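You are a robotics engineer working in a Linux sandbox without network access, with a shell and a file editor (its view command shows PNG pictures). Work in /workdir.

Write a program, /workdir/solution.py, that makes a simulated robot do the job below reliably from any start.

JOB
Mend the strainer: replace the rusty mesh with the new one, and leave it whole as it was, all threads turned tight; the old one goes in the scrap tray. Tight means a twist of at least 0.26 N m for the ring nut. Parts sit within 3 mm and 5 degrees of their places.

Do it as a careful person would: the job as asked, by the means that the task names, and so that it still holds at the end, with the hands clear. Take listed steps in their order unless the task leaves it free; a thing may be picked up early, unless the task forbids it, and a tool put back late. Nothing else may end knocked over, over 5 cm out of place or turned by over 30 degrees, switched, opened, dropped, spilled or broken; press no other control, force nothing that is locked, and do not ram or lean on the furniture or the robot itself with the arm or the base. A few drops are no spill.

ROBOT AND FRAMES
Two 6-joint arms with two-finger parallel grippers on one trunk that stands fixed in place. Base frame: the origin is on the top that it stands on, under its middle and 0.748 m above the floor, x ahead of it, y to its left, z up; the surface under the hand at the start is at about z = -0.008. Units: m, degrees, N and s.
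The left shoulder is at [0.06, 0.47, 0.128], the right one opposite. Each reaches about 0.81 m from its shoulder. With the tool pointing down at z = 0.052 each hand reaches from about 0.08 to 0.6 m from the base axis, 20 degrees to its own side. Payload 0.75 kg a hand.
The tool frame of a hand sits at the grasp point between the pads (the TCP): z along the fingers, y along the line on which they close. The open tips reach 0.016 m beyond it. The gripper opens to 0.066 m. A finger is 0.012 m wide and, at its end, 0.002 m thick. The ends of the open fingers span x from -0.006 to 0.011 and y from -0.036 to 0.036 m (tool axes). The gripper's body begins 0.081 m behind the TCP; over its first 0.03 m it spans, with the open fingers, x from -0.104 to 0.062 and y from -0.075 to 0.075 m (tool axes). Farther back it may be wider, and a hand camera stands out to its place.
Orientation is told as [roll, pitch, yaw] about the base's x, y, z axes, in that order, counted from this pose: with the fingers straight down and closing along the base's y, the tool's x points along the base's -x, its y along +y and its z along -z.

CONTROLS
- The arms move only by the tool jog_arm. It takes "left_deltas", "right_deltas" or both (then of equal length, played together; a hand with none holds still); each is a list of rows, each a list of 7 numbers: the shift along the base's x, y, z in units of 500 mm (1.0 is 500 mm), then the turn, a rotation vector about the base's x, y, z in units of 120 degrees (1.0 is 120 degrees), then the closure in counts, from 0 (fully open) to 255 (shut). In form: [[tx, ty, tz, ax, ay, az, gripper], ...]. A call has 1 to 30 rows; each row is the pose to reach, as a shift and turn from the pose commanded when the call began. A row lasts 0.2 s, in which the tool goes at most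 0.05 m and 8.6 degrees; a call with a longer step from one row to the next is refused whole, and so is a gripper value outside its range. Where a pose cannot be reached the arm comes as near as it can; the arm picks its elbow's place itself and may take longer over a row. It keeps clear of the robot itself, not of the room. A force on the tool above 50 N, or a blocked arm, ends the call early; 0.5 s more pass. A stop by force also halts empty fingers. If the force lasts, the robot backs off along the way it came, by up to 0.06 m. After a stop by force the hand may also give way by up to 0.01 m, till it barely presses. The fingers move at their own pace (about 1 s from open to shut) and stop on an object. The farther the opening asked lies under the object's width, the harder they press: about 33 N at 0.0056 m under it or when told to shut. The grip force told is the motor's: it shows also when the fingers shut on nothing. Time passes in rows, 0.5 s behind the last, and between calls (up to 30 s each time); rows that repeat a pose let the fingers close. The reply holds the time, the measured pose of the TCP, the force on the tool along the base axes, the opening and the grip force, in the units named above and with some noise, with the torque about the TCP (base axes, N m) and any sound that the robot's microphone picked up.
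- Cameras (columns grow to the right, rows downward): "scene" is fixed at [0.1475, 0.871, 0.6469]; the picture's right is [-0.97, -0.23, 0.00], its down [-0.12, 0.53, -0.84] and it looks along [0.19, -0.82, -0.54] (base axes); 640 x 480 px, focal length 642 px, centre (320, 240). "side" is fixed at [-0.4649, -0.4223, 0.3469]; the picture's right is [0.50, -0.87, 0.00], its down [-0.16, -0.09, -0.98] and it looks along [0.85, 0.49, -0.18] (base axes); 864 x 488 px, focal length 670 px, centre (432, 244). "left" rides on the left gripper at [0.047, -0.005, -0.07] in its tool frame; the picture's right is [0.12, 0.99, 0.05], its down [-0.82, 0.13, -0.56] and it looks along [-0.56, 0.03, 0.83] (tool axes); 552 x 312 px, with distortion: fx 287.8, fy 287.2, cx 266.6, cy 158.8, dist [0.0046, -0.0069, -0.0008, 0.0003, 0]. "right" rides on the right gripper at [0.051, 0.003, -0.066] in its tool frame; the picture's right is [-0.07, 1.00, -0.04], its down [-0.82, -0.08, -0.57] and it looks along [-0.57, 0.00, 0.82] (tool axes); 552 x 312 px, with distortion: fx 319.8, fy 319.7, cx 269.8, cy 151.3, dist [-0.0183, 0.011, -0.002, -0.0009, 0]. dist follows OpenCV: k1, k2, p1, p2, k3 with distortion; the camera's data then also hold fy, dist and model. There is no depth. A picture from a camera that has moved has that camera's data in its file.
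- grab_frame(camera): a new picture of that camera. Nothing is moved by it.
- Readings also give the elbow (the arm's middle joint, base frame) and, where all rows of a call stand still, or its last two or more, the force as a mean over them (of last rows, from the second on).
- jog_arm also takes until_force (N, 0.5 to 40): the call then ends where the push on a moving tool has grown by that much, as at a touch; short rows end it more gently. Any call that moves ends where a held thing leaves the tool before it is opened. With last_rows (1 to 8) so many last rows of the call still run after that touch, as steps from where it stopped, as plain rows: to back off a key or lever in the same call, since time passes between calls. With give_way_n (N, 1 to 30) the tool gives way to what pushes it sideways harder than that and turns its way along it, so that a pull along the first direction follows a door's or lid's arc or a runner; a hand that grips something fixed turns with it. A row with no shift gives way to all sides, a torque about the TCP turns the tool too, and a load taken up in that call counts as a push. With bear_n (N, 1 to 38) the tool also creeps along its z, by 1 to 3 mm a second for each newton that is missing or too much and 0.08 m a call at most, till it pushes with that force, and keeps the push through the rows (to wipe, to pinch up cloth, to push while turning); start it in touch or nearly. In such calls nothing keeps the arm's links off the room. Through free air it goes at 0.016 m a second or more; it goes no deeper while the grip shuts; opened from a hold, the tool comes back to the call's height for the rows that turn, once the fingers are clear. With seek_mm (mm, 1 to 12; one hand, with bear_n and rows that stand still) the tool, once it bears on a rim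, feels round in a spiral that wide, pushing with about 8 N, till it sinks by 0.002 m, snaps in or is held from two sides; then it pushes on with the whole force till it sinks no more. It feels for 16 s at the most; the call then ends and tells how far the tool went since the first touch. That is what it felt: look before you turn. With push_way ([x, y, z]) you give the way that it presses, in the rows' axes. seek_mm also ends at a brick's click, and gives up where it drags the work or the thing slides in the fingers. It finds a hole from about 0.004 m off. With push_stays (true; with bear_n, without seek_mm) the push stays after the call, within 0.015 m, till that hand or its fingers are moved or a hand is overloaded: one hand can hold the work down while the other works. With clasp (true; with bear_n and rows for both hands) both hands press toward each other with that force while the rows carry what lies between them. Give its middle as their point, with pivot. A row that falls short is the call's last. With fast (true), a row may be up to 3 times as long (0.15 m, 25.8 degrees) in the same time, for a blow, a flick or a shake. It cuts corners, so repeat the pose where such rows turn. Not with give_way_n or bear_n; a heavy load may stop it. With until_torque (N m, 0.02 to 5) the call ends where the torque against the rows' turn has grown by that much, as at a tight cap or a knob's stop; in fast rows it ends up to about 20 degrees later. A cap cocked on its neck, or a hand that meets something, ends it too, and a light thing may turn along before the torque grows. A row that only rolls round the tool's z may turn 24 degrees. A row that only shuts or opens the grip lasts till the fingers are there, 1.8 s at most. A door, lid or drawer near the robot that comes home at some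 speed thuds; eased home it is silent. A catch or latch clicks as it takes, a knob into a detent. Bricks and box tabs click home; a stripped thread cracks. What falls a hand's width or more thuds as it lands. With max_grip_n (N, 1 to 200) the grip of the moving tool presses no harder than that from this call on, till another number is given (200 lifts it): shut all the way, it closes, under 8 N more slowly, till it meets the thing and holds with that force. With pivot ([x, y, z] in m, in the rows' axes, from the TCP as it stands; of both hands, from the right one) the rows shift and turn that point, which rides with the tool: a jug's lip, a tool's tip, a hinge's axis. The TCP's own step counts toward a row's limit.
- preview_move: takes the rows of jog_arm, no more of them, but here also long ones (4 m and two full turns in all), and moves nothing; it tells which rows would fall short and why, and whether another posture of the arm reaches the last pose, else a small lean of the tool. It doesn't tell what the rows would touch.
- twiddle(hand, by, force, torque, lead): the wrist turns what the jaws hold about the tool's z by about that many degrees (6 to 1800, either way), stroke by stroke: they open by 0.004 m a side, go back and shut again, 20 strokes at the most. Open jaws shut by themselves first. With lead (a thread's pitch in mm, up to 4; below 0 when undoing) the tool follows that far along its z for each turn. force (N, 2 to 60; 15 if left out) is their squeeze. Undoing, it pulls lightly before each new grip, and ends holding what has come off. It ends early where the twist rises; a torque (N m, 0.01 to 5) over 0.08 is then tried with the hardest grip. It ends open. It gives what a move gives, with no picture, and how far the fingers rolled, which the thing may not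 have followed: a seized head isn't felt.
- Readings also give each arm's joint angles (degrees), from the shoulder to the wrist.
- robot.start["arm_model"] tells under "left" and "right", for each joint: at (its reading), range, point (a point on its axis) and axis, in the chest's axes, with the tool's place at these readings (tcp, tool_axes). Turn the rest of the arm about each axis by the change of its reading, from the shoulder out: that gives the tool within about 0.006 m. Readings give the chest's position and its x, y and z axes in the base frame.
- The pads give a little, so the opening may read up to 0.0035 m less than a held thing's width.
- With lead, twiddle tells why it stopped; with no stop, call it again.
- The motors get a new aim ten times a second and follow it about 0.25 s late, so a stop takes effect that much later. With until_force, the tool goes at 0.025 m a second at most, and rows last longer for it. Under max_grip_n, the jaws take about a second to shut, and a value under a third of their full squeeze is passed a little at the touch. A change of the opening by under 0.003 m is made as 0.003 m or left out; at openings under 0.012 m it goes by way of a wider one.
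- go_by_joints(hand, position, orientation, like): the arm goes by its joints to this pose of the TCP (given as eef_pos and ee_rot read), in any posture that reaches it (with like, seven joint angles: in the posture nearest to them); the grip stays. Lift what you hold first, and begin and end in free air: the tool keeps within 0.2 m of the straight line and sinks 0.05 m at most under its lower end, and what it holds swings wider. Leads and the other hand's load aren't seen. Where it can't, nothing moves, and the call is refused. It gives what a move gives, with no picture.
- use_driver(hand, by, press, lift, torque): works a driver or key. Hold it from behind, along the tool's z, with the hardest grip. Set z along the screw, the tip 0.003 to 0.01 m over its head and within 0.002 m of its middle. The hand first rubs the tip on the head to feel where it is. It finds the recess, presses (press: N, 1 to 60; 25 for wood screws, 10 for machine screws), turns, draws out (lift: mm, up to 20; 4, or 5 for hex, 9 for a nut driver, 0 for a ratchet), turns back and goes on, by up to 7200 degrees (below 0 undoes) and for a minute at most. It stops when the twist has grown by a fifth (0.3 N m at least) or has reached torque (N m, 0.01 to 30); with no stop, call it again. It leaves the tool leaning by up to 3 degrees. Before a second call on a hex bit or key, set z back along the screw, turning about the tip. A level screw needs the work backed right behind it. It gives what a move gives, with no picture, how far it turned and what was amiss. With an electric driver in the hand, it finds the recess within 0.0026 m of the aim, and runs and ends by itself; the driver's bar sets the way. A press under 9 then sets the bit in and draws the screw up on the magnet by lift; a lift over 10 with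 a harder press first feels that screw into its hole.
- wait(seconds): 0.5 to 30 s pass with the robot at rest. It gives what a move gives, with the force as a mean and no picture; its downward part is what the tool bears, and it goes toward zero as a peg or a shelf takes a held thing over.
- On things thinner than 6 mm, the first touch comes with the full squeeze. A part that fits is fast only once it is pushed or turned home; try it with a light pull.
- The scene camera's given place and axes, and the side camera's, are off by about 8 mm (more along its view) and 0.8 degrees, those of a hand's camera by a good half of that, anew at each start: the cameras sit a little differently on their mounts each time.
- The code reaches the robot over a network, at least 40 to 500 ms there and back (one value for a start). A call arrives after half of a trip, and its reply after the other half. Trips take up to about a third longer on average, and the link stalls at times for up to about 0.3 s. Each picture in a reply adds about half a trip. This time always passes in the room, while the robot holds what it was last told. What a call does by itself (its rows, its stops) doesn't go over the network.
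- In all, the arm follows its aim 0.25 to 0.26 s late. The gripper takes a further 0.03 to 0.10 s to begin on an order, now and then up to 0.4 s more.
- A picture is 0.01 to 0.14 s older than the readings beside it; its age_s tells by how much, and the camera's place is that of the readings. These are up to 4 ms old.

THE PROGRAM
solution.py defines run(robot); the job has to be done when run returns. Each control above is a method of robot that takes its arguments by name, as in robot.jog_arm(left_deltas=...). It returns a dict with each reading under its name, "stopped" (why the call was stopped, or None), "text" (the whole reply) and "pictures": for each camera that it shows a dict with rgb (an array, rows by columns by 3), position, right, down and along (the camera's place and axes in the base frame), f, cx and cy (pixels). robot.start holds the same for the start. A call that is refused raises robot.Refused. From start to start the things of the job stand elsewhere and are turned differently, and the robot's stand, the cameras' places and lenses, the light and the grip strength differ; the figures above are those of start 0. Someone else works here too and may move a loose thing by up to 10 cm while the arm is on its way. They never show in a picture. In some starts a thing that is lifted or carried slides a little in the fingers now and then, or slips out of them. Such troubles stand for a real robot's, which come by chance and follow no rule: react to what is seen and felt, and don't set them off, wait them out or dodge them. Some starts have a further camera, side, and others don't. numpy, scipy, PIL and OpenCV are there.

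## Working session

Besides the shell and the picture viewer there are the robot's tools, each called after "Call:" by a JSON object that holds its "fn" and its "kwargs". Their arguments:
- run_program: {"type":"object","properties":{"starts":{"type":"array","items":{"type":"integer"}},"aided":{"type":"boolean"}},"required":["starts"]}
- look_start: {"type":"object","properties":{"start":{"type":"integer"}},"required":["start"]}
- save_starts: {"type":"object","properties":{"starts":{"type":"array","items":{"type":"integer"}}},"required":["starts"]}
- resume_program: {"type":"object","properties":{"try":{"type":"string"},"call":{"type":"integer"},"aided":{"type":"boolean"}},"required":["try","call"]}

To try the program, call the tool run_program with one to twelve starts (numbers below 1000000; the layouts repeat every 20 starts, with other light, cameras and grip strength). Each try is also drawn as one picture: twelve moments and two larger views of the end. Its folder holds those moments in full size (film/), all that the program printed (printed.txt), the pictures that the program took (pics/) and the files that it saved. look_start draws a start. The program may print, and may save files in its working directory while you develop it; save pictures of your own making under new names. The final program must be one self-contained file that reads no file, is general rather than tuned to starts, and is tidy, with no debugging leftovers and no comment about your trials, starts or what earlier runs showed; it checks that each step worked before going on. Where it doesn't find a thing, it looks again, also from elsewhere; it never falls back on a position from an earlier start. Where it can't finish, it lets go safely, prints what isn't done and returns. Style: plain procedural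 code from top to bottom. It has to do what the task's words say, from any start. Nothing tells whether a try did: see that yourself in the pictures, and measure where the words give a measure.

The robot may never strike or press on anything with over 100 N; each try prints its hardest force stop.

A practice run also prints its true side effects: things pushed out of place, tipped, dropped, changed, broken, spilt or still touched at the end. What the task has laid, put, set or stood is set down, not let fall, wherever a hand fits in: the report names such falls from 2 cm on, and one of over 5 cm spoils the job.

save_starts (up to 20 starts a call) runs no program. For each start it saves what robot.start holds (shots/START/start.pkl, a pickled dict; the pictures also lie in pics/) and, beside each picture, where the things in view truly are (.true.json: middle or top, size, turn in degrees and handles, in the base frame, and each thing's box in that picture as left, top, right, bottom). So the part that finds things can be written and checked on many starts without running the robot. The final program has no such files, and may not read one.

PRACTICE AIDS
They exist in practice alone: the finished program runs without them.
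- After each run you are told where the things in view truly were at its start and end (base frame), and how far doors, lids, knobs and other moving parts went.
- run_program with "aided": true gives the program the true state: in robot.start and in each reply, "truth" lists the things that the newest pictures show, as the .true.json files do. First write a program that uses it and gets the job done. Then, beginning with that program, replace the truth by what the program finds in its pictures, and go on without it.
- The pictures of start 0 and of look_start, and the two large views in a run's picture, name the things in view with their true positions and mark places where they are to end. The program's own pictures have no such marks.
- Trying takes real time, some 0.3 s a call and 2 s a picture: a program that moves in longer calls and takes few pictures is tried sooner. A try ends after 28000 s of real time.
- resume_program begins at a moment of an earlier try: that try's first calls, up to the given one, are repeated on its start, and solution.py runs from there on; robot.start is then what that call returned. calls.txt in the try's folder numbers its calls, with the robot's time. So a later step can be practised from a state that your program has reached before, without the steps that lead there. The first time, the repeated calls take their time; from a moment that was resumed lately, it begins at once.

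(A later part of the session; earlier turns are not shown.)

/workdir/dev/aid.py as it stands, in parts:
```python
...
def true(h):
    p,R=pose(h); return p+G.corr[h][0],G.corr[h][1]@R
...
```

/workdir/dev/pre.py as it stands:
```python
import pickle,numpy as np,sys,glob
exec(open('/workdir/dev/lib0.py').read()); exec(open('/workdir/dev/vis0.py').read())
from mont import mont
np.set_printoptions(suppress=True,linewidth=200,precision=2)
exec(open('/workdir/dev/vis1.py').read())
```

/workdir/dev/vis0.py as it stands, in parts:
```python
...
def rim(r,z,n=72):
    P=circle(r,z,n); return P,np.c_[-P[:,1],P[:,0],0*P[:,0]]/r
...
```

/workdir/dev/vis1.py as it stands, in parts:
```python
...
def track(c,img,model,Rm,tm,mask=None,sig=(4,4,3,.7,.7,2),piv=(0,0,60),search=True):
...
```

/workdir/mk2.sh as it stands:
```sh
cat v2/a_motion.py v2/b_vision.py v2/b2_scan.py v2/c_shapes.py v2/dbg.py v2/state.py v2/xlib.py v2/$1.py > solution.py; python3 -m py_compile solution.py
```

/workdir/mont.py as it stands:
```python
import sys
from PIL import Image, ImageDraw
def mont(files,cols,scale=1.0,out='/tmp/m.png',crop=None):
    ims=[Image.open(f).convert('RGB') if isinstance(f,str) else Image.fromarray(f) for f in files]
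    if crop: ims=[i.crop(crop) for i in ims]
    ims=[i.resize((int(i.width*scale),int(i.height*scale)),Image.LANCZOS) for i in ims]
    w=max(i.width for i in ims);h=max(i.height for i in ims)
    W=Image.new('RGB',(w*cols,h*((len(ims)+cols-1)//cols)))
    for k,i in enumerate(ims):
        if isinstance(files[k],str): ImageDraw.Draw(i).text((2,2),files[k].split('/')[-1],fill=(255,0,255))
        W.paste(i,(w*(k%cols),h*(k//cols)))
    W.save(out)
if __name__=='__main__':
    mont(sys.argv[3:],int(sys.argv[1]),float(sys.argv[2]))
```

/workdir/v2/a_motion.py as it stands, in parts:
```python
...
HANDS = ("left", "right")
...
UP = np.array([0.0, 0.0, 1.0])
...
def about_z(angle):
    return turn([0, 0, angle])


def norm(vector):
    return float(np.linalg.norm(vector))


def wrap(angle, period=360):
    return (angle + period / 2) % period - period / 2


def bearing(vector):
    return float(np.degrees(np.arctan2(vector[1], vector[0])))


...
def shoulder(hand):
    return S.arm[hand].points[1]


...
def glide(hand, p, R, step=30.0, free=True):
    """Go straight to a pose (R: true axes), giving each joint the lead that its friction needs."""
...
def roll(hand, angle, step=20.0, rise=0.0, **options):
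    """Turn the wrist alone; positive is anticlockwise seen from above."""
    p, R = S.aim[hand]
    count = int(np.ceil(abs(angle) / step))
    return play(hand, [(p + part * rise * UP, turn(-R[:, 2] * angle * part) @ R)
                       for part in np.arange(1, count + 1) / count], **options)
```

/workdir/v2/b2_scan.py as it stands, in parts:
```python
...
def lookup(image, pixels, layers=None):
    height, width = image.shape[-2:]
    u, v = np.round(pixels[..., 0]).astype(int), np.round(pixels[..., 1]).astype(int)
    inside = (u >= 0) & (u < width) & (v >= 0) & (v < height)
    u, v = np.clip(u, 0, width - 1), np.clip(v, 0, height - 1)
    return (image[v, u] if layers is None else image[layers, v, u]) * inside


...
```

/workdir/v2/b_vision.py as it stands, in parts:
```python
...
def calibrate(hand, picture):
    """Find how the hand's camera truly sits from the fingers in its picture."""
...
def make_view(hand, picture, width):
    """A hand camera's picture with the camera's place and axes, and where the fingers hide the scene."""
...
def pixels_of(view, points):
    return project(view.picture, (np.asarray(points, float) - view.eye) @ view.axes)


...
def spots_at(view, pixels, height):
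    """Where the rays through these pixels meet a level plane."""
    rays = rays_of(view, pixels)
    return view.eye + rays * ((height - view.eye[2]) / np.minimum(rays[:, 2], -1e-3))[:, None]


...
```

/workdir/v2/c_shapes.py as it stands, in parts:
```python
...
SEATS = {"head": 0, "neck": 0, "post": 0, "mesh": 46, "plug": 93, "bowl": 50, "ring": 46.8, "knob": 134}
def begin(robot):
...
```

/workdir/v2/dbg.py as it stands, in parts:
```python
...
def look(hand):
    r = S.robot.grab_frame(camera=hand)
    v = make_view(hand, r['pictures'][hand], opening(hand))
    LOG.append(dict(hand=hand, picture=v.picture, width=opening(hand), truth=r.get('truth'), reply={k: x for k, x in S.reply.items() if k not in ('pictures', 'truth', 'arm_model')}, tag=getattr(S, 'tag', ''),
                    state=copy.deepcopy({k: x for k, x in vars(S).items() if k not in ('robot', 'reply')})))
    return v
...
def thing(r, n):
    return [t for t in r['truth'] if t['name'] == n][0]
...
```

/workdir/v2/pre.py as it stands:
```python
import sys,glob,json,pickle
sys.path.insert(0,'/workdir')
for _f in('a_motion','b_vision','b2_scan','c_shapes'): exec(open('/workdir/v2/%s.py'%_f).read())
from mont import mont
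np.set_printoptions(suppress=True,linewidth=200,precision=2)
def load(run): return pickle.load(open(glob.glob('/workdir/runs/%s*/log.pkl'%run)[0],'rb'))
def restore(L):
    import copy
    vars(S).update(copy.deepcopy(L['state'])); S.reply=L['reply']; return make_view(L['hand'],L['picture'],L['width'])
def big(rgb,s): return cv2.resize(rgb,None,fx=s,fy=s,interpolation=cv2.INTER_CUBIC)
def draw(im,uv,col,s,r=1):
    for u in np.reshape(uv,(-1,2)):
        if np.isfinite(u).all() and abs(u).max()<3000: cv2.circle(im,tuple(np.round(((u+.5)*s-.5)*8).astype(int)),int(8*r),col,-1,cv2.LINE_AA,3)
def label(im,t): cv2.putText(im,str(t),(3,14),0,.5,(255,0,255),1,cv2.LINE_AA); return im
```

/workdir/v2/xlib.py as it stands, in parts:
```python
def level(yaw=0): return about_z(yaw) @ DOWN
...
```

```bash
cd /workdir; cat > /tmp/t.py <<'EOF'
exec(open('/workdir/v2/pre.py').read())
s=pickle.load(open('shots/0/start.pkl','rb')); print(s['arm_model']['right']['range'])
for n in range(40):
    T={}
    for f in glob.glob('shots/%d/pics/*.true.json'%n):
        for t in json.load(open(f))['things']: T[t['name']]=t
    c=lambda k:np.array(T[k]['centre'][:2])*1000 if k in T else np.zeros(2)
    L,R=np.array([60,470]),np.array([60,-470]); h=c('strainer head'); m=T.get('new mesh',{})
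    print(n,'head',h,T['strainer head']['yaw'],'L%.0f R%.0f'%(norm(h-L),norm(h-R)),'ring',T['ring nut']['yaw']-T['strainer head']['yaw'],'mesh',c('new mesh'),m.get('tilt'),m.get('yaw'),m.get('foot_top_z'),'R%.0f'%norm(c('new mesh')-R),'tray',c('scrap tray')-h,'leaf',c('strainer leaflet')-h,T['strainer leaflet']['yaw'])
EOF
python3 /tmp/t.py
```

```text
[[-175.0, 175.0], [-104.0, 70.0], [0.0, 0.0], [2.0, 178.0], [-175.0, 175.0], [-105.0, 126.0], [-175.0, 175.0]]
0 head [251.  28.] -91.0 L482 R533 ring 0.0 mesh [179. -57.] 0 170.0 [0.0, 0.055] R430 tray [ 100. -185.] leaf [376. 194.] -100.0
1 head [211. 106.] -94.0 L394 R595 ring 0.0 mesh [253. -95.] 0 156.0 [0.008, 0.063] R422 tray [ 150. -169.] leaf [318. 225.] -85.0
2 head [199. -47.] -109.0 L535 R445 ring 0.0 mesh [145.  42.] 0 1.0 [0.002, 0.057] R519 tray [  41. -137.] leaf [383. 157.] -103.0
3 head [259.  61.] -91.0 L455 R567 ring 0.0 mesh [170.  67.] 0 51.0 [0.001, 0.056] R548 tray [ 115. -155.] leaf [331. 261.] -78.0
4 head [239.   8.] -105.0 L495 R510 ring 0.0 mesh [ 171. -180.] 0 -144.0 [0.0, 0.055] R311 tray [  48. -161.] leaf [377. 172.] -93.0
5 head [200.  42.] -102.0 L450 R531 ring 0.0 mesh [ 122. -185.] 0 155.0 [0.001, 0.056] R292 tray [  80. -187.] leaf [384. 123.] -106.0
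6 head [236.  73.] -76.0 L434 R571 ring 0.0 mesh [178. -24.] 0 -104.0 [0.003, 0.058] R461 tray [  31. -224.] leaf [356. 216.] -93.0
7 head [205.  88.] -102.0 L409 R577 ring 0.0 mesh [131. -65.] 0 -40.0 [0.006, 0.061] R411 tray [ 106. -195.] leaf [329. 244.] -91.0
8 head [171. -37.] -83.0 L519 R447 ring 0.0 mesh [ 106. -172.] 0 66.0 [0.003, 0.058] R302 tray [  69. -175.] leaf [340. 258.] -88.0
9 head [210.  35.] -97.0 L460 R527 ring 0.0 mesh [  42. -104.] 90 78.0 [-0.005, 0.025] R366 tray [  25. -187.] leaf [372.  82.] -99.0
10 head [220.  69.] -92.0 L432 R562 ring 0.0 mesh [241. -88.] 0 146.0 [-0.002, 0.053] R423 tray [ 131. -159.] leaf [292. 302.] -78.0
11 head [207. -16.] -88.0 L508 R477 ring 0.0 mesh [ 111. -169.] 0 177.0 [0.002, 0.057] R305 tray [  73. -186.] leaf [384. 101.] -102.0
12 head [158.  30.] -101.0 L451 R510 ring 0.0 mesh [   7. -101.] 90 77.0 [-0.006, 0.025] R373 tray [  75. -193.] leaf [395.  92.] -101.0
13 head [163.  27.] -101.0 L455 R508 ring 0.0 mesh [98. 81.] 0 114.0 [0.003, 0.058] R552 tray [  35. -149.] leaf [387. 149.] -102.0
14 head [288. -43.] -100.0 L561 R484 ring 0.0 mesh [ 189. -121.] 0 -48.0 [0.001, 0.056] R372 tray [  96. -168.] leaf [369. 252.] -94.0
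15 head [169. -26.] -98.0 L508 R457 ring 0.0 mesh [  97. -242.] 0 -20.0 [0.006, 0.061] R231 tray [ 109. -175.] leaf [385. 204.] -100.0
16 head [204.  78.] -79.0 L418 R567 ring 0.0 mesh [137.  47.] 0 162.0 [0.001, 0.056] R523 tray [-204.  -78.] leaf [295. 318.] -73.0
17 head [215.  12.] -84.0 L484 R506 ring 0.0 mesh [ 170. -206.] 0 -156.0 [-0.001, 0.054] R286 tray [ 119. -168.] leaf [332. 211.] -93.0
18 head [217.  47.] -85.0 L451 R540 ring 0.0 mesh [ 184. -182.] 0 -75.0 [0.0, 0.055] R314 tray [ 119. -154.] leaf [327. 244.] -86.0
19 head [264. -16.] -88.0 L527 R498 ring 0.0 mesh [ 203. -164.] 0 -163.0 [-0.001, 0.054] R338 tray [  86. -175.] leaf [360. 165.] -92.0
20 head [251.  28.] -91.0 L482 R533 ring 0.0 mesh [179. -57.] 0 170.0 [0.0, 0.055] R430 tray [ 100. -185.] leaf [376. 194.] -100.0
21 head [211. 106.] -94.0 L394 R595 ring 0.0 mesh [253. -95.] 0 156.0 [0.008, 0.063] R422 tray [ 150. -169.] leaf [318. 225.] -85.0
22 head [199. -47.] -109.0 L535 R445 ring 0.0 mesh [145.  42.] 0 1.0 [0.002, 0.057] R519 tray [  41. -137.] leaf [383. 157.] -103.0
23 head [259.  61.] -91.0 L455 R567 ring 0.0 mesh [170.  67.] 0 51.0 [0.001, 0.056] R548 tray [ 115. -155.] leaf [331. 261.] -78.0
24 head [239.   8.] -105.0 L495 R510 ring 0.0 mesh [ 171. -180.] 0 -144.0 [0.0, 0.055] R311 tray [  48. -161.] leaf [377. 172.] -93.0
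25 head [200.  42.] -102.0 L450 R531 ring 0.0 mesh [ 122. -185.] 0 155.0 [0.001, 0.056] R292 tray [  80. -187.] leaf [384. 123.] -106.0
26 head [236.  73.] -76.0 L434 R571 ring 0.0 mesh [178. -24.] 0 -104.0 [0.003, 0.058] R461 tray [  31. -224.] leaf [356. 216.] -93.0
27 head [205.  88.] -102.0 L409 R577 ring 0.0 mesh [131. -65.] 0 -40.0 [0.006, 0.061] R411 tray [ 106. -195.] leaf [329. 244.] -91.0
28 head [171. -37.] -83.0 L519 R447 ring 0.0 mesh [ 106. -172.] 0 66.0 [0.003, 0.058] R302 tray [  69. -175.] leaf [340. 258.] -88.0
29 head [210.  35.] -97.0 L460 R527 ring 0.0 mesh [  43. -104.] 90 79.0 [-0.005, 0.025] R366 tray [  25. -187.] leaf [372.  82.] -99.0
30 head [220.  69.] -92.0 L432 R562 ring 0.0 mesh [241. -88.] 0 146.0 [-0.002, 0.053] R423 tray [ 131. -159.] leaf [292. 302.] -78.0
31 head [207. -16.] -88.0 L508 R477 ring 0.0 mesh [ 111. -169.] 0 177.0 [0.002, 0.057] R305 tray [  73. -186.] leaf [384. 101.] -102.0
32 head [158.  30.] -101.0 L451 R510 ring 0.0 mesh [  2. -92.] 90 -99.0 [-0.006, 0.025] R382 tray [  75. -193.] leaf [395.  92.] -101.0
33 head [163.  27.] -101.0 L455 R508 ring 0.0 mesh [98. 81.] 0 114.0 [0.003, 0.058] R552 tray [  35. -149.] leaf [387. 149.] -102.0
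34 head [288. -43.] -100.0 L561 R484 ring 0.0 mesh [ 189. -121.] 0 -48.0 [0.001, 0.056] R372 tray [  96. -168.] leaf [369. 252.] -94.0
35 head [169. -26.] -98.0 L508 R457 ring 0.0 mesh [  97. -242.] 0 -20.0 [0.006, 0.061] R231 tray [ 109. -175.] leaf [385. 204.] -100.0
36 head [204.  78.] -79.0 L418 R567 ring 0.0 mesh [137.  47.] 0 162.0 [0.001, 0.056] R523 tray [  70. -158.] leaf [295. 318.] -73.0
37 head [215.  12.] -84.0 L484 R506 ring 0.0 mesh [ 170. -206.] 0 -156.0 [-0.001, 0.054] R286 tray [ 119. -168.] leaf [332. 211.] -93.0
38 head [217.  46.] -85.0 L452 R539 ring 0.0 mesh [ 184. -182.] 0 -75.0 [0.0, 0.055] R314 tray [ 119. -153.] leaf [327. 245.] -86.0
39 head [264. -16.] -88.0 L527 R498 ring 0.0 mesh [ 203. -164.] 0 -163.0 [-0.001, 0.054] R338 tray [  86. -175.] leaf [360. 165.] -92.0
```

```bash
cd /workdir; cat > /tmp/t.py <<'EOF'
exec(open('/workdir/v2/pre.py').read())
import time
out=[]
for n in range(int(sys.argv[1]),40,2):
    s=pickle.load(open('shots/%d/start.pkl'%n,'rb')); begin(types.SimpleNamespace(start=s))
    T={}
    for f in glob.glob('shots/%d/pics/*.true.json'%n):
        for t in json.load(open(f))['things']: T[t['name']]=t
    foot=lambda k:np.r_[T[k]['centre'][:2],T[k]['foot_top_z'][0]]*1000
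    for h in HANDS:
        calibrate(h,s['pictures'][h]); v=make_view(h,s['pictures'][h],66)
        lg=np.log(cv2.GaussianBlur(v.picture['rgb'].astype(np.float32),(0,0),1.2)+8)
        red=((lg[...,0]-lg[...,1]>.45)&(lg[...,1]-lg[...,2]<.45*(lg[...,0]-lg[...,1]))&~v.hidden).astype(np.uint8)
        k,lab,st,cen=cv2.connectedComponentsWithStats(red); K={k:SEATS[k] for k in('head','ring','bowl','knob')}; best=None; t=time.time()
        for i in range(1,k):
            p=spots_at(v,cen[i],148)[0]
            if st[i,4]<300 or norm(p[:2]-foot('strainer head')[:2])>50: continue
            fits=[track(v,K,p-148*UP,about_z(a),(3,3,6,3,3,5),pivot=145) for a in (-110,-95,-80,-30,20)]
            ms=[round(f.match,2) for f in fits]
            f=max(fits,key=lambda f:f.match); f=track(v,K,f.origin,f.axes,(1.5,1.5,3,1,1,2),pivot=145); best=f
        if best is None: print(n,h,'none',pixels_of(v,foot('drain knob'))); continue
        f=best; print(n,h,ms,round(f.match,2),f.count,f.origin-foot('strainer head'),f.axes[:,2]*57,round(wrap(bearing(f.axes[:,0])-T['strainer head']['yaw'],180),1),round(time.time()-t,1))
        if f.match>.5:
            Rw=f.axes@about_z(-T['strainer head']['yaw']); W=lambda p:f.origin+(np.array(p)-foot('strainer head'))@Rw.T
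            rec=dict(n=n,h=h)
            def samp(P):
                u=pixels_of(v,W(P)); ok=lookup(~v.hidden,u)>0; u=np.round(u[ok]).astype(int); return np.exp(lg[u[:,1],u[:,0]])-8
            rec['knob']=samp(np.vstack([rim(r,150)[0] for r in(5,15)])+foot('strainer head'))
            rec['brass']=samp((np.array([[x,y,36] for x in(-62,-56,-46,-34,34,46,56,62) for y in(-4,0,4)])@about_z(T['strainer head']['yaw']).T)+foot('strainer head'))
            B=about_z(T['strainer board']['yaw']); b=foot('strainer board')+8*UP
            rec['board']=samp(np.array([[x,y,0] for x in range(-230,-90,20) for y in range(-120,121,20)])@B.T+b)
            rec['table']=samp(np.array([[x,y,-8] for x in (-280,280) for y in range(-150,51,20)]+[[x,y,-8] for y in (-175,175) for x in range(-100,101,20)])@B.T+b)
            if 'scrap tray' in T: rec['tray']=samp(np.vstack([rim(r,10)[0] for r in(10,25,35)])+foot('scrap tray'))
            rec['mesh']=samp(np.array([[0,0,z] for z in range(10,35,2)])+foot('new mesh'))
            out.append(rec)
pickle.dump(out,open('/tmp/col%s.pkl'%sys.argv[1],'wb'))
EOF
export OMP_NUM_THREADS=1; python3 /tmp/t.py 0 > /tmp/o0 & python3 /tmp/t.py 1 > /tmp/o1; wait; cat /tmp/o0 /tmp/o1 | sort -n
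```

```text
0 left [0.09, 0.48, 0.4, 0.45, 0.23] 0.76 67 [-10.34  21.91  -0.06] [ 2.82 -2.37 56.88] 0.9 0.2
0 right [0.27, 0.46, 0.4, 0.15, 0.33] 0.71 79 [  5.82 -15.2   -0.51] [ 0.32  1.75 56.97] -2.8 0.2
1 left none [  -2.25 -117.86]
1 right none [535.93 -55.51]
2 left none [  97.16 -182.92]
2 right none [ 647.42 -308.06]
3 left [0.07, 0.15, 0.29, 0.07, 0.05] 0.28 82 [-5.04 -1.    3.76] [ 8.41  0.95 56.37] 3.3 0.2
3 right [0.56, 0.67, 0.67, 0.42, 0.46] 0.68 243 [12.77 -1.45 -6.04] [-1.88  1.2  56.96] -0.1 0.3
4 left [0.09, 0.06, 0.05, 0.06, 0.03] 0.11 116 [ -0.69 -10.26  -0.73] [ 3.56  3.44 56.78] -7.8 0.2
4 right none [ 690.95 -109.38]
5 left none [  92.25 -365.77]
5 right none [ 821.4  -468.72]
6 left none [ 115.89 -125.46]
6 right [0.2, 0.17, 0.12, 0.12, 0.18] 0.2 126 [-10.65   9.37  -3.84] [ 7.03 -1.34 56.55] -41.4 0.2
7 left none [  90.24 -102.67]
7 right none [515.39 -80.86]
8 left none [-1949.07 -1424.86]
8 right none [ 774.48 -398.34]
9 left none [ 183.96 -129.51]
9 right none [ 542.63 -101.58]
10 left none [  87.89 -138.64]
10 right none [546.4  -67.78]
11 left none [ 173.43 -137.48]
11 right none [ 815.29 -159.75]
12 left none [ 134.72 -248.92]
12 right none [ 664.24 -243.12]
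13 left none [ -14.23 -364.61]
13 right none [ 669.23 -365.34]
14 left none [-710.71 -325.25]
14 right none [747.91 -54.44]
15 left none [-1329.27  -676.81]
15 right none [1492.78 -627.28]
16 left none [-103.38 -212.96]
16 right none [1038.37 -144.12]
17 left none [197.54 -90.79]
17 right none [ 596.03 -176.09]
18 left none [ 116.82 -127.76]
18 right none [ 693.51 -200.61]
19 left [0.47, 0.38, 0.52, 0.53, 0.27] 0.57 87 [15.91 13.42 -5.19] [-1.95 -4.34 56.8 ] 47.1 0.2
19 right none [784.58 -88.39]
20 left none [ 156.02 -109.42]
20 right [0.57, 0.58, 0.55, 0.3, 0.39] 0.63 97 [  5.59 -16.26   1.15] [ 0.35  1.48 56.98] -2.0 0.2
21 left none [ 79.32 -98.73]
21 right none [ 534.02 -185.8 ]
22 left none [  76.12 -144.25]
22 right none [ 714.76 -302.25]
23 left none [151.46 -62.8 ]
23 right [0.47, 0.61, 0.62, 0.41, 0.44] 0.61 335 [12.71 -2.21 -6.61] [-1.91  1.53 56.95] 0.3 0.3
24 left none [194.58 -41.34]
24 right none [ 565.81 -145.4 ]
25 left none [ 184.51 -126.42]
25 right none [ 617.26 -248.46]
26 left none [ 95.84 -78.89]
26 right none [489.85 -54.73]
27 left none [   3.19 -151.36]
27 right none [ 636.5  -126.88]
28 left none [-2527.23 -1252.55]
28 right none [ 677.65 -263.37]
29 left none [  95.26 -161.26]
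29 right none [ 702.47 -214.22]
30 left none [ 175.14 -162.81]
30 right none [ 708.71 -302.67]
31 left none [ 157.45 -174.66]
31 right none [1098.49 -478.82]
32 left none [ -48.17 -469.54]
32 right none [ 792.26 -593.46]
33 left none [-209.45 -442.1 ]
33 right none [ 513.46 -152.98]
34 left [0.75, 0.75, 0.61, 0.6, 0.48] 0.75 201 [ 5.32  7.92 -5.66] [-0.66 -1.77 56.97] 1.2 0.2
34 right [0.24, 0.28, 0.18, 0.14, 0.21] 0.5 197 [ 9.41 -7.77 10.27] [-2.94 -1.09 56.91] 0.8 0.2
35 left none [-2253.12 -1349.56]
35 right none [1158.81 -397.36]
36 left none [-342.33 -644.87]
36 right none [1006.68  -59.1 ]
37 left none [ 182.12 -117.45]
37 right none [ 633.7  -175.44]
38 left none [186.53 -38.91]
38 right none [476.97 -97.64]
39 left none [167.64 -26.38]
39 right [0.46, 0.63, 0.59, 0.33, 0.34] 0.65 172 [ -8.26 -14.95  -0.03] [ 1.49  1.23 56.97] 0.1 0.2
```

```bash
cd /workdir; python3 - <<'EOF'
import pickle,numpy as np
np.set_printoptions(suppress=True,precision=2)
for h in('left','right'):
    A=np.array([np.r_[s[h+'_eef_pos'],s[h+'_ee_rot'],s[h+'_width']] for s in (pickle.load(open('shots/%d/start.pkl'%n,'rb')) for n in range(40))]); print(A.min(0),A.max(0))
EOF
cat > v2/x8.py <<'EOF'
def main(robot):
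    begin(robot)
    for k in HANDS: calibrate(k,robot.start['pictures'][k])
    pickle.dump(robot.start['truth'],open('truth.pkl','wb'))
    glide('right',[200,-340,250],level(80)); look('right')
    glide('left',[170,230,250],level(-70)); look('left')
    for p,y in(([260,-150,250],165),([170,-230,250],70),([130,-170,250],0)): glide('right',p,level(y)); look('right')
    hd=thing(robot.start,'strainer head'); c=np.r_[hd['centre'][:2],0]*1000
    h='left' if c[1]>0 else 'right'
    if h=='left': glide('right',[200,-340,250],level(50))
    b=bearing(c-shoulder(h)); glide(h,c+about_z(b)@[-50,0,200],level(b)); look(h)
    for a in(100,-200): roll(h,a); look(h)
EOF
sh mk2.sh x8
```

```text
[ 0.27  0.03  0.27  0.    0.   -0.1   0.07] [0.4  0.47 0.31 0.8  0.7  0.1  0.07]
[ 0.27 -0.47  0.27 -0.8   0.2  -0.3   0.07] [ 0.36 -0.04  0.33  0.    0.6   0.2   0.07]
```

Call:
{"fn": "run_program", "kwargs": {"starts": [41,42,43,46,48,49,52,53,54,55,56,59], "aided": true}}

```text
start 41: the program ran to its end; ended at 33 s after 17 calls; force stops 0; side effects: none; picture: runs/021_start41/film.png
truly, at the start (base frame, m): new mesh middle [0.253, -0.095, 0.035], turned 156.0 degrees; swirl plug middle [0.211, 0.106, 0.112], turned -94.0 degrees; strainer bowl middle [0.211, 0.106, 0.105], turned -94.0 degrees; ring nut middle [0.211, 0.106, 0.064], turned -94.0 degrees; drain knob middle [0.211, 0.106, 0.149], turned -94.0 degrees; rusty mesh middle [0.211, 0.106, 0.081], turned -94.0 degrees; scrap top [0.361, -0.063, 0.012], turned 101.0 degrees; scrap tray middle [0.361, -0.063, 0.019], turned 101.0 degrees; strainer head middle [0.211, 0.106, 0.038], turned -94.0 degrees; strainer board middle [0.282, 0.099, 0.004], turned -79.0 degrees; strainer leaflet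 middle [0.529, 0.331, 0.132], turned -85.0 degrees; teal t-shirt middle [0.598, -0.015, 0.032], its own corners (two of the hem, then the upper outer ends) [[0.674, 0.005, 0.001], [0.605, -0.017, 0.001], [0.53, 0.072, 0.001], [0.667, -0.08, 0.001]], the middle of its top edge [0.511, -0.009, 0.005], 20% lying open
truly, at the end (base frame, m): new mesh middle [0.253, -0.095, 0.035], turned 156.0 degrees; swirl plug middle [0.211, 0.106, 0.112], turned -94.0 degrees; strainer bowl middle [0.211, 0.106, 0.105], turned -94.0 degrees; ring nut middle [0.211, 0.106, 0.064], turned -94.0 degrees; drain knob middle [0.211, 0.106, 0.149], turned -94.0 degrees; rusty mesh middle [0.211, 0.106, 0.081], turned -94.0 degrees; scrap top [0.361, -0.063, 0.012], turned 101.0 degrees; strainer head middle [0.211, 0.106, 0.038], turned -94.0 degrees; strainer board middle [0.282, 0.099, 0.004], turned -79.0 degrees; scrap tray middle [0.361, -0.063, 0.019], turned 101.0 degrees; strainer leaflet middle [0.529, 0.331, 0.132], turned -85.0 degrees

start 42: the program ran to its end; ended at 28 s after 16 calls; force stops 0; side effects: none; picture: runs/021_start42/film.png
truly, at the start (base frame, m): new mesh middle [0.145, 0.042, 0.03], turned 1.0 degrees; swirl plug middle [0.199, -0.047, 0.106], turned -109.0 degrees; strainer bowl middle [0.199, -0.047, 0.1], turned -109.0 degrees; ring nut middle [0.199, -0.047, 0.059], turned -109.0 degrees; drain knob middle [0.199, -0.047, 0.143], turned -109.0 degrees; rusty mesh middle [0.199, -0.047, 0.076], turned -109.0 degrees; scrap top [0.24, -0.184, 0.006], turned 173.0 degrees; scrap tray middle [0.24, -0.184, 0.013], turned 173.0 degrees; strainer head middle [0.199, -0.047, 0.032], turned -109.0 degrees; strainer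 board middle [0.263, -0.032, -0.002], turned -100.0 degrees; teal t-shirt middle [0.516, -0.253, 0.026], its own corners (two of the hem, then the upper outer ends) [[0.595, -0.262, -0.004], [0.522, -0.258, -0.004], [0.484, -0.148, -0.005], [0.556, -0.338, -0.005]], the middle of its top edge [0.437, -0.216, -0.001], 20% lying open; strainer leaflet middle [0.582, 0.11, 0.127], turned -103.0 degrees; folded teal t-shirt middle [0.43, -0.526, 0.029], turned 81.0 degrees
truly, at the end (base frame, m): new mesh middle [0.145, 0.042, 0.03], turned 1.0 degrees; swirl plug middle [0.199, -0.047, 0.106], turned -109.0 degrees; strainer bowl middle [0.199, -0.047, 0.1], turned -109.0 degrees; ring nut middle [0.199, -0.047, 0.059], turned -109.0 degrees; drain knob middle [0.199, -0.047, 0.143], turned -109.0 degrees; rusty mesh middle [0.199, -0.047, 0.076], turned -109.0 degrees; scrap top [0.24, -0.184, 0.006], turned 173.0 degrees; strainer head middle [0.199, -0.047, 0.032], turned -109.0 degrees; scrap tray middle [0.24, -0.184, 0.013], turned 173.0 degrees; strainer board middle [0.263, -0.032, -0.002], turned -100.0 degrees; teal t-shirt middle [0.516, -0.253, 0.026], its own corners (two of the hem, then the upper outer ends) [[0.595, -0.262, -0.004], [0.522, -0.258, -0.004], [0.484, -0.148, -0.005], [0.556, -0.338, -0.005]], the middle of its top edge [0.437, -0.216, -0.001], 20% lying open

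start 43: the program ran to its end; ended at 30 s after 17 calls; force stops 0; side effects: none; picture: runs/021_start43/film.png
truly, at the start (base frame, m): new mesh middle [0.17, 0.067, 0.029], turned 51.0 degrees; swirl plug middle [0.259, 0.061, 0.105], turned -91.0 degrees; strainer bowl middle [0.259, 0.061, 0.099], turned -91.0 degrees; ring nut middle [0.259, 0.061, 0.057], turned -91.0 degrees; drain knob middle [0.259, 0.061, 0.142], turned -91.0 degrees; rusty mesh middle [0.259, 0.061, 0.075], turned -91.0 degrees; scrap top [0.374, -0.094, 0.005], turned -16.0 degrees; strainer head middle [0.259, 0.061, 0.031], turned -91.0 degrees; scrap tray middle [0.374, -0.094, 0.012], turned -16.0 degrees; strainer board middle [0.316, 0.061, -0.003], turned -85.0 degrees; strainer leaflet middle [0.59, 0.322, 0.126], turned -78.0 degrees; teal t-shirt middle [0.617, -0.088, 0.025], its own corners (two of the hem, then the upper outer ends) [[0.696, -0.076, -0.006], [0.625, -0.091, -0.006], [0.56, 0.006, -0.006], [0.679, -0.16, -0.006]], the middle of its top edge [0.532, -0.072, -0.002], 20% lying open
truly, at the end (base frame, m): new mesh middle [0.17, 0.067, 0.029], turned 51.0 degrees; swirl plug middle [0.259, 0.061, 0.105], turned -91.0 degrees; strainer bowl middle [0.259, 0.061, 0.099], turned -91.0 degrees; ring nut middle [0.259, 0.061, 0.057], turned -91.0 degrees; drain knob middle [0.259, 0.061, 0.142], turned -91.0 degrees; rusty mesh middle [0.259, 0.061, 0.075], turned -91.0 degrees; scrap top [0.374, -0.094, 0.005], turned -16.0 degrees; strainer head middle [0.259, 0.061, 0.031], turned -91.0 degrees; strainer board middle [0.316, 0.061, -0.003], turned -85.0 degrees; scrap tray middle [0.374, -0.094, 0.012], turned -16.0 degrees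; strainer leaflet middle [0.59, 0.322, 0.126], turned -78.0 degrees

start 46: the program ran to its end; ended at 31 s after 17 calls; force stops 0; side effects: none; picture: runs/021_start46/film.png
truly, at the start (base frame, m): new mesh middle [0.178, -0.024, 0.031], turned -104.0 degrees; swirl plug middle [0.236, 0.073, 0.107], turned -76.0 degrees; strainer bowl middle [0.236, 0.073, 0.101], turned -76.0 degrees; ring nut middle [0.236, 0.073, 0.06], turned -76.0 degrees; drain knob middle [0.236, 0.073, 0.145], turned -76.0 degrees; rusty mesh middle [0.236, 0.073, 0.077], turned -76.0 degrees; scrap top [0.267, -0.151, 0.007], turned 50.0 degrees; strainer head middle [0.236, 0.073, 0.033], turned -76.0 degrees; scrap tray middle [0.267, -0.151, 0.014], turned 50.0 degrees; strainer board middle [0.292, 0.062, -0.001], turned -90.0 degrees; strainer leaflet middle [0.592, 0.289, 0.128], turned -93.0 degrees; teal t-shirt middle [0.58, -0.11, 0.027], its own corners (two of the hem, then the upper outer ends) [[0.659, -0.105, -0.003], [0.587, -0.114, -0.003], [0.53, -0.012, -0.004], [0.636, -0.186, -0.004]], the middle of its top edge [0.496, -0.088, 0.0], 20% lying open
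truly, at the end (base frame, m): new mesh middle [0.178, -0.024, 0.031], turned -104.0 degrees; swirl plug middle [0.236, 0.073, 0.107], turned -76.0 degrees; strainer bowl middle [0.236, 0.073, 0.101], turned -76.0 degrees; ring nut middle [0.236, 0.073, 0.06], turned -76.0 degrees; drain knob middle [0.236, 0.073, 0.145], turned -76.0 degrees; rusty mesh middle [0.236, 0.073, 0.077], turned -76.0 degrees; scrap top [0.267, -0.151, 0.007], turned 50.0 degrees; strainer head middle [0.236, 0.073, 0.033], turned -76.0 degrees; strainer board middle [0.292, 0.062, -0.001], turned -90.0 degrees; scrap tray middle [0.267, -0.151, 0.014], turned 50.0 degrees; folded teal t-shirt middle [0.546, -0.394, 0.03], turned 91.0 degrees; folded teal t-shirt middle [0.544, -0.389, 0.009], turned 90.0 degrees; linen tray middle [0.546, -0.391, 0.001], turned 90.0 degrees; strainer leaflet middle [0.592, 0.289, 0.128], turned -93.0 degrees

start 48: the program ran to its end; ended at 29 s after 16 calls; force stops 0; side effects: none; picture: runs/021_start48/film.png
truly, at the start (base frame, m): new mesh middle [0.106, -0.172, 0.03], turned 66.0 degrees; swirl plug middle [0.171, -0.037, 0.107], turned -83.0 degrees; strainer bowl middle [0.171, -0.037, 0.1], turned -83.0 degrees; ring nut middle [0.171, -0.037, 0.059], turned -83.0 degrees; drain knob middle [0.171, -0.037, 0.144], turned -83.0 degrees; rusty mesh middle [0.171, -0.037, 0.076], turned -83.0 degrees; scrap top [0.24, -0.212, 0.007], turned -80.0 degrees; scrap tray middle [0.24, -0.212, 0.014], turned -80.0 degrees; folded teal t-shirt middle [0.536, -0.446, 0.03], turned 97.0 degrees; teal t-shirt middle [0.541, -0.16, 0.027], its own corners (two of the hem, then the upper outer ends) [[0.619, -0.147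, -0.004], [0.548, -0.163, -0.004], [0.481, -0.068, -0.004], [0.604, -0.231, -0.004]], the middle of its top edge [0.455, -0.147, 0.0], 20% lying open; strainer leaflet middle [0.511, 0.221, 0.127], turned -88.0 degrees; strainer head middle [0.171, -0.037, 0.033], turned -83.0 degrees; folded teal t-shirt middle [0.534, -0.441, 0.009], turned 96.0 degrees; linen tray middle [0.536, -0.443, 0.001], turned 96.0 degrees; strainer board middle [0.236, -0.02, -0.001], turned -84.0 degrees
truly, at the end (base frame, m): new mesh middle [0.106, -0.172, 0.03], turned 66.0 degrees; swirl plug middle [0.171, -0.037, 0.107], turned -83.0 degrees; strainer bowl middle [0.171, -0.037, 0.1], turned -83.0 degrees; ring nut middle [0.171, -0.037, 0.059], turned -83.0 degrees; drain knob middle [0.171, -0.037, 0.144], turned -83.0 degrees; rusty mesh middle [0.171, -0.037, 0.076], turned -83.0 degrees; scrap top [0.24, -0.212, 0.007], turned -80.0 degrees; strainer head middle [0.171, -0.037, 0.033], turned -83.0 degrees; strainer board middle [0.236, -0.02, -0.001], turned -84.0 degrees; scrap tray middle [0.24, -0.212, 0.014], turned -80.0 degrees; strainer leaflet middle [0.511, 0.221, 0.127], turned -88.0 degrees; teal t-shirt middle [0.541, -0.16, 0.027], its own corners (two of the hem, then the upper outer ends) [[0.619, -0.147, -0.004], [0.548, -0.163, -0.004], [0.481, -0.068, -0.004], [0.604, -0.231, -0.004]], the middle of its top edge [0.455, -0.147, 0.0], 20% lying open

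start 49: the program ran to its end; ended at 36 s after 17 calls; force stops 0; side effects: none; picture: runs/021_start49/film.png
truly, at the start (base frame, m): new mesh middle [0.042, -0.104, 0.01], turned 78.0 degrees; swirl plug middle [0.21, 0.035, 0.11], turned -97.0 degrees; strainer bowl middle [0.21, 0.035, 0.103], turned -97.0 degrees; ring nut middle [0.21, 0.035, 0.062], turned -97.0 degrees; drain knob middle [0.21, 0.035, 0.147], turned -97.0 degrees; rusty mesh middle [0.21, 0.035, 0.079], turned -97.0 degrees; scrap top [0.235, -0.152, 0.01], turned 161.0 degrees; strainer head middle [0.21, 0.035, 0.036], turned -97.0 degrees; scrap tray middle [0.235, -0.152, 0.017], turned 161.0 degrees; strainer board middle [0.265, 0.021, 0.002], turned -103.0 degrees; strainer leaflet middle [0.582, 0.117, 0.13], turned -99.0 degrees; teal t-shirt middle [0.505, -0.213, 0.03], its own corners (two of the hem, then the upper outer ends) [[0.583, -0.227, -0.001], [0.511, -0.218, -0.001], [0.479, -0.106, -0.001], [0.541, -0.301, -0.001]], the middle of its top edge [0.428, -0.172, 0.003], 20% lying open
truly, at the end (base frame, m): new mesh middle [0.042, -0.104, 0.01], turned 78.0 degrees; swirl plug middle [0.21, 0.035, 0.11], turned -97.0 degrees; strainer bowl middle [0.21, 0.035, 0.103], turned -97.0 degrees; ring nut middle [0.21, 0.035, 0.062], turned -97.0 degrees; drain knob middle [0.21, 0.035, 0.147], turned -97.0 degrees; rusty mesh middle [0.21, 0.035, 0.079], turned -97.0 degrees; scrap top [0.235, -0.152, 0.01], turned 161.0 degrees; strainer head middle [0.21, 0.035, 0.036], turned -97.0 degrees; strainer board middle [0.265, 0.021, 0.002], turned -103.0 degrees; scrap tray middle [0.235, -0.152, 0.017], turned 161.0 degrees; folded teal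 t-shirt middle [0.405, -0.482, 0.033], turned 78.0 degrees; folded teal t-shirt middle [0.405, -0.476, 0.012], turned 76.0 degrees; linen tray middle [0.406, -0.479, 0.004], turned 77.0 degrees; strainer leaflet middle [0.582, 0.117, 0.13], turned -99.0 degrees; teal t-shirt middle [0.505, -0.213, 0.03], its own corners (two of the hem, then the upper outer ends) [[0.583, -0.227, -0.001], [0.511, -0.218, -0.001], [0.479, -0.106, -0.001], [0.541, -0.301, -0.001]], the middle of its top edge [0.428, -0.172, 0.003], 20% lying open

start 52: the program ran to its end; ended at 27 s after 17 calls; force stops 0; side effects: none; picture: runs/021_start52/film.png
truly, at the start (base frame, m): new mesh middle [0.006, -0.093, 0.009], turned -97.0 degrees; swirl plug middle [0.158, 0.03, 0.109], turned -101.0 degrees; strainer bowl middle [0.158, 0.03, 0.103], turned -101.0 degrees; ring nut middle [0.158, 0.03, 0.062], turned -101.0 degrees; drain knob middle [0.158, 0.03, 0.146], turned -101.0 degrees; rusty mesh middle [0.158, 0.03, 0.079], turned -101.0 degrees; scrap top [0.233, -0.163, 0.009], turned 79.0 degrees; scrap tray middle [0.233, -0.163, 0.016], turned 79.0 degrees; strainer head middle [0.158, 0.03, 0.035], turned -101.0 degrees; strainer board middle [0.222, 0.017, 0.001], turned -101.0 degrees; teal t-shirt middle [0.471, -0.208, 0.029], its own corners (two of the hem, then the upper outer ends) [[0.549, -0.218, -0.001], [0.477, -0.213, -0.002], [0.441, -0.102, -0.002], [0.51, -0.294, -0.002]], the middle of its top edge [0.392, -0.17, 0.002], 20% lying open; strainer leaflet middle [0.553, 0.122, 0.13], turned -101.0 degrees; folded teal t-shirt middle [0.381, -0.48, 0.032], turned 80.0 degrees; folded teal t-shirt middle [0.381, -0.474, 0.011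], turned 78.0 degrees; linen tray middle [0.381, -0.477, 0.003], turned 79.0 degrees
truly, at the end (base frame, m): new mesh middle [0.006, -0.093, 0.009], turned -97.0 degrees; swirl plug middle [0.158, 0.03, 0.109], turned -101.0 degrees; strainer bowl middle [0.158, 0.03, 0.103], turned -101.0 degrees; ring nut middle [0.158, 0.03, 0.062], turned -101.0 degrees; drain knob middle [0.158, 0.03, 0.146], turned -101.0 degrees; rusty mesh middle [0.158, 0.03, 0.079], turned -101.0 degrees; scrap top [0.233, -0.163, 0.009], turned 79.0 degrees; strainer head middle [0.158, 0.03, 0.035], turned -101.0 degrees; strainer board middle [0.222, 0.017, 0.001], turned -101.0 degrees; scrap tray middle [0.233, -0.163, 0.016], turned 79.0 degrees; folded teal t-shirt middle [0.381, -0.48, 0.032], turned 80.0 degrees; folded teal t-shirt middle [0.381, -0.474, 0.011], turned 78.0 degrees; linen tray middle [0.381, -0.477, 0.003], turned 79.0 degrees; teal t-shirt middle [0.471, -0.208, 0.029], its own corners (two of the hem, then the upper outer ends) [[0.549, -0.218, -0.001], [0.477, -0.213, -0.002], [0.441, -0.102, -0.002], [0.51, -0.294, -0.002]], the middle of its top edge [0.392, -0.17, 0.002], 20% lying open; strainer leaflet middle [0.553, 0.122, 0.13], turned -101.0 degrees

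start 53: the program ran to its end; ended at 29 s after 17 calls; force stops 0; side effects: none; picture: runs/021_start53/film.png
truly, at the start (base frame, m): new mesh middle [0.098, 0.081, 0.031], turned 114.0 degrees; swirl plug middle [0.163, 0.027, 0.107], turned -101.0 degrees; strainer bowl middle [0.163, 0.027, 0.101], turned -101.0 degrees; ring nut middle [0.163, 0.027, 0.06], turned -101.0 degrees; drain knob middle [0.163, 0.027, 0.144], turned -101.0 degrees; rusty mesh middle [0.163, 0.027, 0.077], turned -101.0 degrees; scrap top [0.198, -0.122, 0.007], turned -160.0 degrees; teal t-shirt middle [0.478, -0.202, 0.027], its own corners (two of the hem, then the upper outer ends) [[0.556, -0.213, -0.003], [0.484, -0.206, -0.004], [0.449, -0.095, -0.004], [0.516, -0.288, -0.004]], the middle of its top edge [0.4, -0.162, 0.0], 20% lying open; scrap tray middle [0.198, -0.122, 0.014], turned -160.0 degrees; strainer leaflet middle [0.55, 0.176, 0.128], turned -102.0 degrees; strainer board middle [0.232, 0.026, -0.001], turned -101.0 degrees; strainer head middle [0.163, 0.027, 0.033], turned -101.0 degrees; folded teal t-shirt middle [0.385, -0.472, 0.03], turned 79.0 degrees; folded teal t-shirt middle [0.385, -0.467, 0.009], turned 78.0 degrees; linen tray middle [0.386, -0.469, 0.001], turned 79.0 degrees
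truly, at the end (base frame, m): new mesh middle [0.098, 0.081, 0.031], turned 114.0 degrees; swirl plug middle [0.163, 0.027, 0.107], turned -101.0 degrees; strainer bowl middle [0.163, 0.027, 0.101], turned -101.0 degrees; ring nut middle [0.163, 0.027, 0.06], turned -101.0 degrees; drain knob middle [0.163, 0.027, 0.144], turned -101.0 degrees; rusty mesh middle [0.163, 0.027, 0.077], turned -101.0 degrees; scrap top [0.198, -0.122, 0.007], turned -160.0 degrees; strainer head middle [0.163, 0.027, 0.033], turned -101.0 degrees; strainer board middle [0.232, 0.026, -0.001], turned -101.0 degrees; scrap tray middle [0.198, -0.122, 0.014], turned -160.0 degrees; folded teal t-shirt middle [0.385, -0.472, 0.03], turned 79.0 degrees; folded teal t-shirt middle [0.385, -0.467, 0.009], turned 78.0 degrees; linen tray middle [0.386, -0.469, 0.001], turned 79.0 degrees; teal t-shirt middle [0.478, -0.202, 0.027], its own corners (two of the hem, then the upper outer ends) [[0.556, -0.213, -0.003], [0.484, -0.206, -0.004], [0.449, -0.095, -0.004], [0.516, -0.288, -0.004]], the middle of its top edge [0.4, -0.162, 0.0], 20% lying open; strainer leaflet middle [0.55, 0.176, 0.128], turned -102.0 degrees

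start 54: the program ran to its end; ended at 26 s after 16 calls; force stops 0; side effects: none; picture: runs/021_start54/film.png
truly, at the start (base frame, m): new mesh middle [0.189, -0.121, 0.029], turned -48.0 degrees; swirl plug middle [0.288, -0.043, 0.105], turned -100.0 degrees; strainer bowl middle [0.288, -0.043, 0.099], turned -100.0 degrees; ring nut middle [0.288, -0.043, 0.058], turned -100.0 degrees; drain knob middle [0.288, -0.043, 0.143], turned -100.0 degrees; rusty mesh middle [0.288, -0.043, 0.075], turned -100.0 degrees; scrap top [0.384, -0.211, 0.005], turned 159.0 degrees; strainer head middle [0.288, -0.043, 0.031], turned -100.0 degrees; strainer board middle [0.343, -0.019, -0.003], turned -93.0 degrees; scrap tray middle [0.384, -0.211, 0.012], turned 159.0 degrees; teal t-shirt middle [0.619, -0.209, 0.025], its own corners (two of the hem, then the upper outer ends) [[0.698, -0.209, -0.005], [0.626, -0.213, -0.005], [0.576, -0.108, -0.006], [0.669, -0.289, -0.006]], the middle of its top edge [0.537, -0.182, -0.002], 20% lying open; folded teal t-shirt middle [0.566, -0.491, 0.028], turned 87.0 degrees; strainer leaflet middle [0.657, 0.209, 0.126], turned -94.0 degrees
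truly, at the end (base frame, m): new mesh middle [0.189, -0.121, 0.029], turned -48.0 degrees; swirl plug middle [0.288, -0.043, 0.105], turned -100.0 degrees; strainer bowl middle [0.288, -0.043, 0.099], turned -100.0 degrees; ring nut middle [0.288, -0.043, 0.058], turned -100.0 degrees; drain knob middle [0.288, -0.043, 0.143], turned -100.0 degrees; rusty mesh middle [0.288, -0.043, 0.075], turned -100.0 degrees; scrap top [0.384, -0.211, 0.005], turned 159.0 degrees; strainer head middle [0.288, -0.043, 0.031], turned -100.0 degrees; strainer board middle [0.343, -0.019, -0.003], turned -93.0 degrees; scrap tray middle [0.384, -0.211, 0.012], turned 159.0 degrees; teal t-shirt middle [0.619, -0.209, 0.025], its own corners (two of the hem, then the upper outer ends) [[0.698, -0.209, -0.005], [0.626, -0.213, -0.005], [0.576, -0.108, -0.006], [0.669, -0.289, -0.006]], the middle of its top edge [0.537, -0.182, -0.002], 20% lying open

start 55: the program crashed; ended at 22 s after 10 calls; force stops 0; side effects: none; picture: runs/021_start55/film.png
truly, at the start (base frame, m): new mesh middle [0.097, -0.242, 0.033], turned -20.0 degrees; swirl plug middle [0.169, -0.026, 0.11], turned -98.0 degrees; strainer bowl middle [0.169, -0.026, 0.103], turned -98.0 degrees; ring nut middle [0.169, -0.026, 0.062], turned -98.0 degrees; drain knob middle [0.169, -0.026, 0.147], turned -98.0 degrees; rusty mesh middle [0.169, -0.026, 0.079], turned -98.0 degrees; scrap top [0.278, -0.201, 0.01], turned 101.0 degrees; folded teal t-shirt middle [0.414, -0.525, 0.033], turned 82.0 degrees; folded teal t-shirt middle [0.413, -0.519, 0.012], turned 81.0 degrees; linen tray middle [0.414, -0.522, 0.004], turned 82.0 degrees; teal t-shirt middle [0.492, -0.25,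 0.03], its own corners (two of the hem, then the upper outer ends) [[0.571, -0.257, -0.001], [0.498, -0.254, -0.001], [0.457, -0.145, -0.001], [0.534, -0.334, -0.001]], the middle of its top edge [0.412, -0.214, 0.003], 20% lying open; strainer leaflet middle [0.554, 0.178, 0.13], turned -100.0 degrees; scrap tray middle [0.278, -0.201, 0.017], turned 101.0 degrees
truly, at the end (base frame, m): new mesh middle [0.097, -0.242, 0.033], turned -20.0 degrees; swirl plug middle [0.169, -0.026, 0.11], turned -98.0 degrees; strainer bowl middle [0.169, -0.026, 0.103], turned -98.0 degrees; ring nut middle [0.169, -0.026, 0.062], turned -98.0 degrees; drain knob middle [0.169, -0.026, 0.147], turned -98.0 degrees; rusty mesh middle [0.169, -0.026, 0.079], turned -98.0 degrees; scrap top [0.278, -0.201, 0.01], turned 101.0 degrees; strainer head middle [0.169, -0.026, 0.036], turned -98.0 degrees; scrap tray middle [0.278, -0.201, 0.017], turned 101.0 degrees; strainer board middle [0.233, -0.035, 0.002], turned -98.0 degrees; strainer leaflet middle [0.554, 0.178, 0.13], turned -100.0 degrees; teal t-shirt middle [0.492, -0.25, 0.03], its own corners (two of the hem, then the upper outer ends) [[0.571, -0.257, -0.001], [0.498, -0.254, -0.001], [0.457, -0.145, -0.001], [0.534, -0.334, -0.001]], the middle of its top edge [0.412, -0.214, 0.003], 20% lying open
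Traceback (most recent call last):
  File "solution.py", line 620, in run
    try: main(robot)
         ~~~~^^^^^^^
  File "solution.py", line 679, in main
    hd=thing(robot.start,'strainer head'); c=np.r_[hd['centre'][:2],0]*1000
  File "solution.py", line 607, in thing
    return [t for t in r['truth'] if t['name'] == n][0]
           ~~~~~~~~~~~~~~~~~~~~~~~~~~~~~~~~~~~~~~~~~^^^
IndexError: list index out of range

start 56: the program ran to its end; ended at 29 s after 17 calls; force stops 0; side effects: none; picture: runs/021_start56/film.png
truly, at the start (base frame, m): new mesh middle [0.137, 0.047, 0.028], turned 162.0 degrees; swirl plug middle [0.204, 0.078, 0.105], turned -79.0 degrees; strainer bowl middle [0.204, 0.078, 0.098], turned -79.0 degrees; ring nut middle [0.204, 0.078, 0.057], turned -79.0 degrees; drain knob middle [0.204, 0.078, 0.142], turned -79.0 degrees; rusty mesh middle [0.204, 0.078, 0.074], turned -79.0 degrees; scrap top [0.274, -0.08, 0.005], turned -174.0 degrees; strainer leaflet middle [0.499, 0.396, 0.125], turned -73.0 degrees; strainer board middle [0.267, 0.091, -0.003], turned -79.0 degrees; strainer head middle [0.204, 0.078, 0.031], turned -79.0 degrees
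truly, at the end (base frame, m): new mesh middle [0.137, 0.047, 0.028], turned 162.0 degrees; swirl plug middle [0.204, 0.078, 0.105], turned -79.0 degrees; strainer bowl middle [0.204, 0.078, 0.098], turned -79.0 degrees; ring nut middle [0.204, 0.078, 0.057], turned -79.0 degrees; drain knob middle [0.204, 0.078, 0.142], turned -79.0 degrees; rusty mesh middle [0.204, 0.078, 0.074], turned -79.0 degrees; scrap top [0.274, -0.08, 0.005], turned -174.0 degrees; strainer head middle [0.204, 0.078, 0.031], turned -79.0 degrees; strainer board middle [0.267, 0.091, -0.003], turned -79.0 degrees; scrap tray middle [0.274, -0.08, 0.012], turned -174.0 degrees; strainer leaflet middle [0.499, 0.396, 0.125], turned -73.0 degrees

start 59: the program ran to its end; ended at 32 s after 16 calls; force stops 0; side effects: none; picture: runs/021_start59/film.png
truly, at the start (base frame, m): new mesh middle [0.203, -0.164, 0.027], turned -163.0 degrees; swirl plug middle [0.264, -0.016, 0.103], turned -88.0 degrees; strainer bowl middle [0.264, -0.016, 0.097], turned -88.0 degrees; ring nut middle [0.264, -0.016, 0.056], turned -88.0 degrees; drain knob middle [0.264, -0.016, 0.141], turned -88.0 degrees; rusty mesh middle [0.264, -0.016, 0.073], turned -88.0 degrees; scrap top [0.35, -0.191, 0.003], turned -114.0 degrees; scrap tray middle [0.35, -0.191, 0.01], turned -114.0 degrees; strainer head middle [0.264, -0.016, 0.029], turned -88.0 degrees; strainer board middle [0.313, -0.029, -0.005], turned -96.0 degrees; teal t-shirt middle [0.581, -0.232, 0.023], its own corners (two of the hem, then the upper outer ends) [[0.66, -0.236, -0.007], [0.587, -0.237, -0.007], [0.542, -0.129, -0.008], [0.627, -0.315, -0.008]], the middle of its top edge [0.499, -0.201, -0.004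], 20% lying open; strainer leaflet middle [0.624, 0.149, 0.124], turned -92.0 degrees
truly, at the end (base frame, m): new mesh middle [0.203, -0.164, 0.027], turned -163.0 degrees; swirl plug middle [0.264, -0.016, 0.103], turned -88.0 degrees; strainer bowl middle [0.264, -0.016, 0.097], turned -88.0 degrees; ring nut middle [0.264, -0.016, 0.056], turned -88.0 degrees; drain knob middle [0.264, -0.016, 0.141], turned -88.0 degrees; rusty mesh middle [0.264, -0.016, 0.073], turned -88.0 degrees; scrap top [0.35, -0.191, 0.003], turned -114.0 degrees; strainer head middle [0.264, -0.016, 0.029], turned -88.0 degrees; strainer board middle [0.313, -0.029, -0.005], turned -96.0 degrees; scrap tray middle [0.35, -0.191, 0.01], turned -114.0 degrees; teal t-shirt middle [0.581, -0.232, 0.023], its own corners (two of the hem, then the upper outer ends) [[0.66, -0.236, -0.007], [0.587, -0.237, -0.007], [0.542, -0.129, -0.008], [0.627, -0.315, -0.008]], the middle of its top edge [0.499, -0.201, -0.004], 20% lying open; strainer leaflet middle [0.624, 0.149, 0.124], turned -92.0 degrees
```

```bash
cd /workdir; cat > /tmp/t.py <<'EOF'
exec(open('/workdir/v2/pre.py').read())
ims=[]
for n in (49,52,53):
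    ims+=[label(l['picture']['rgb'].copy(),'%d %d'%(n,i)) for i,l in enumerate(load('021_start%d'%n))]
mont(ims,4,.85)
EOF
rm -f /tmp/m.png; python3 /tmp/t.py
```

```text
(no output)
```

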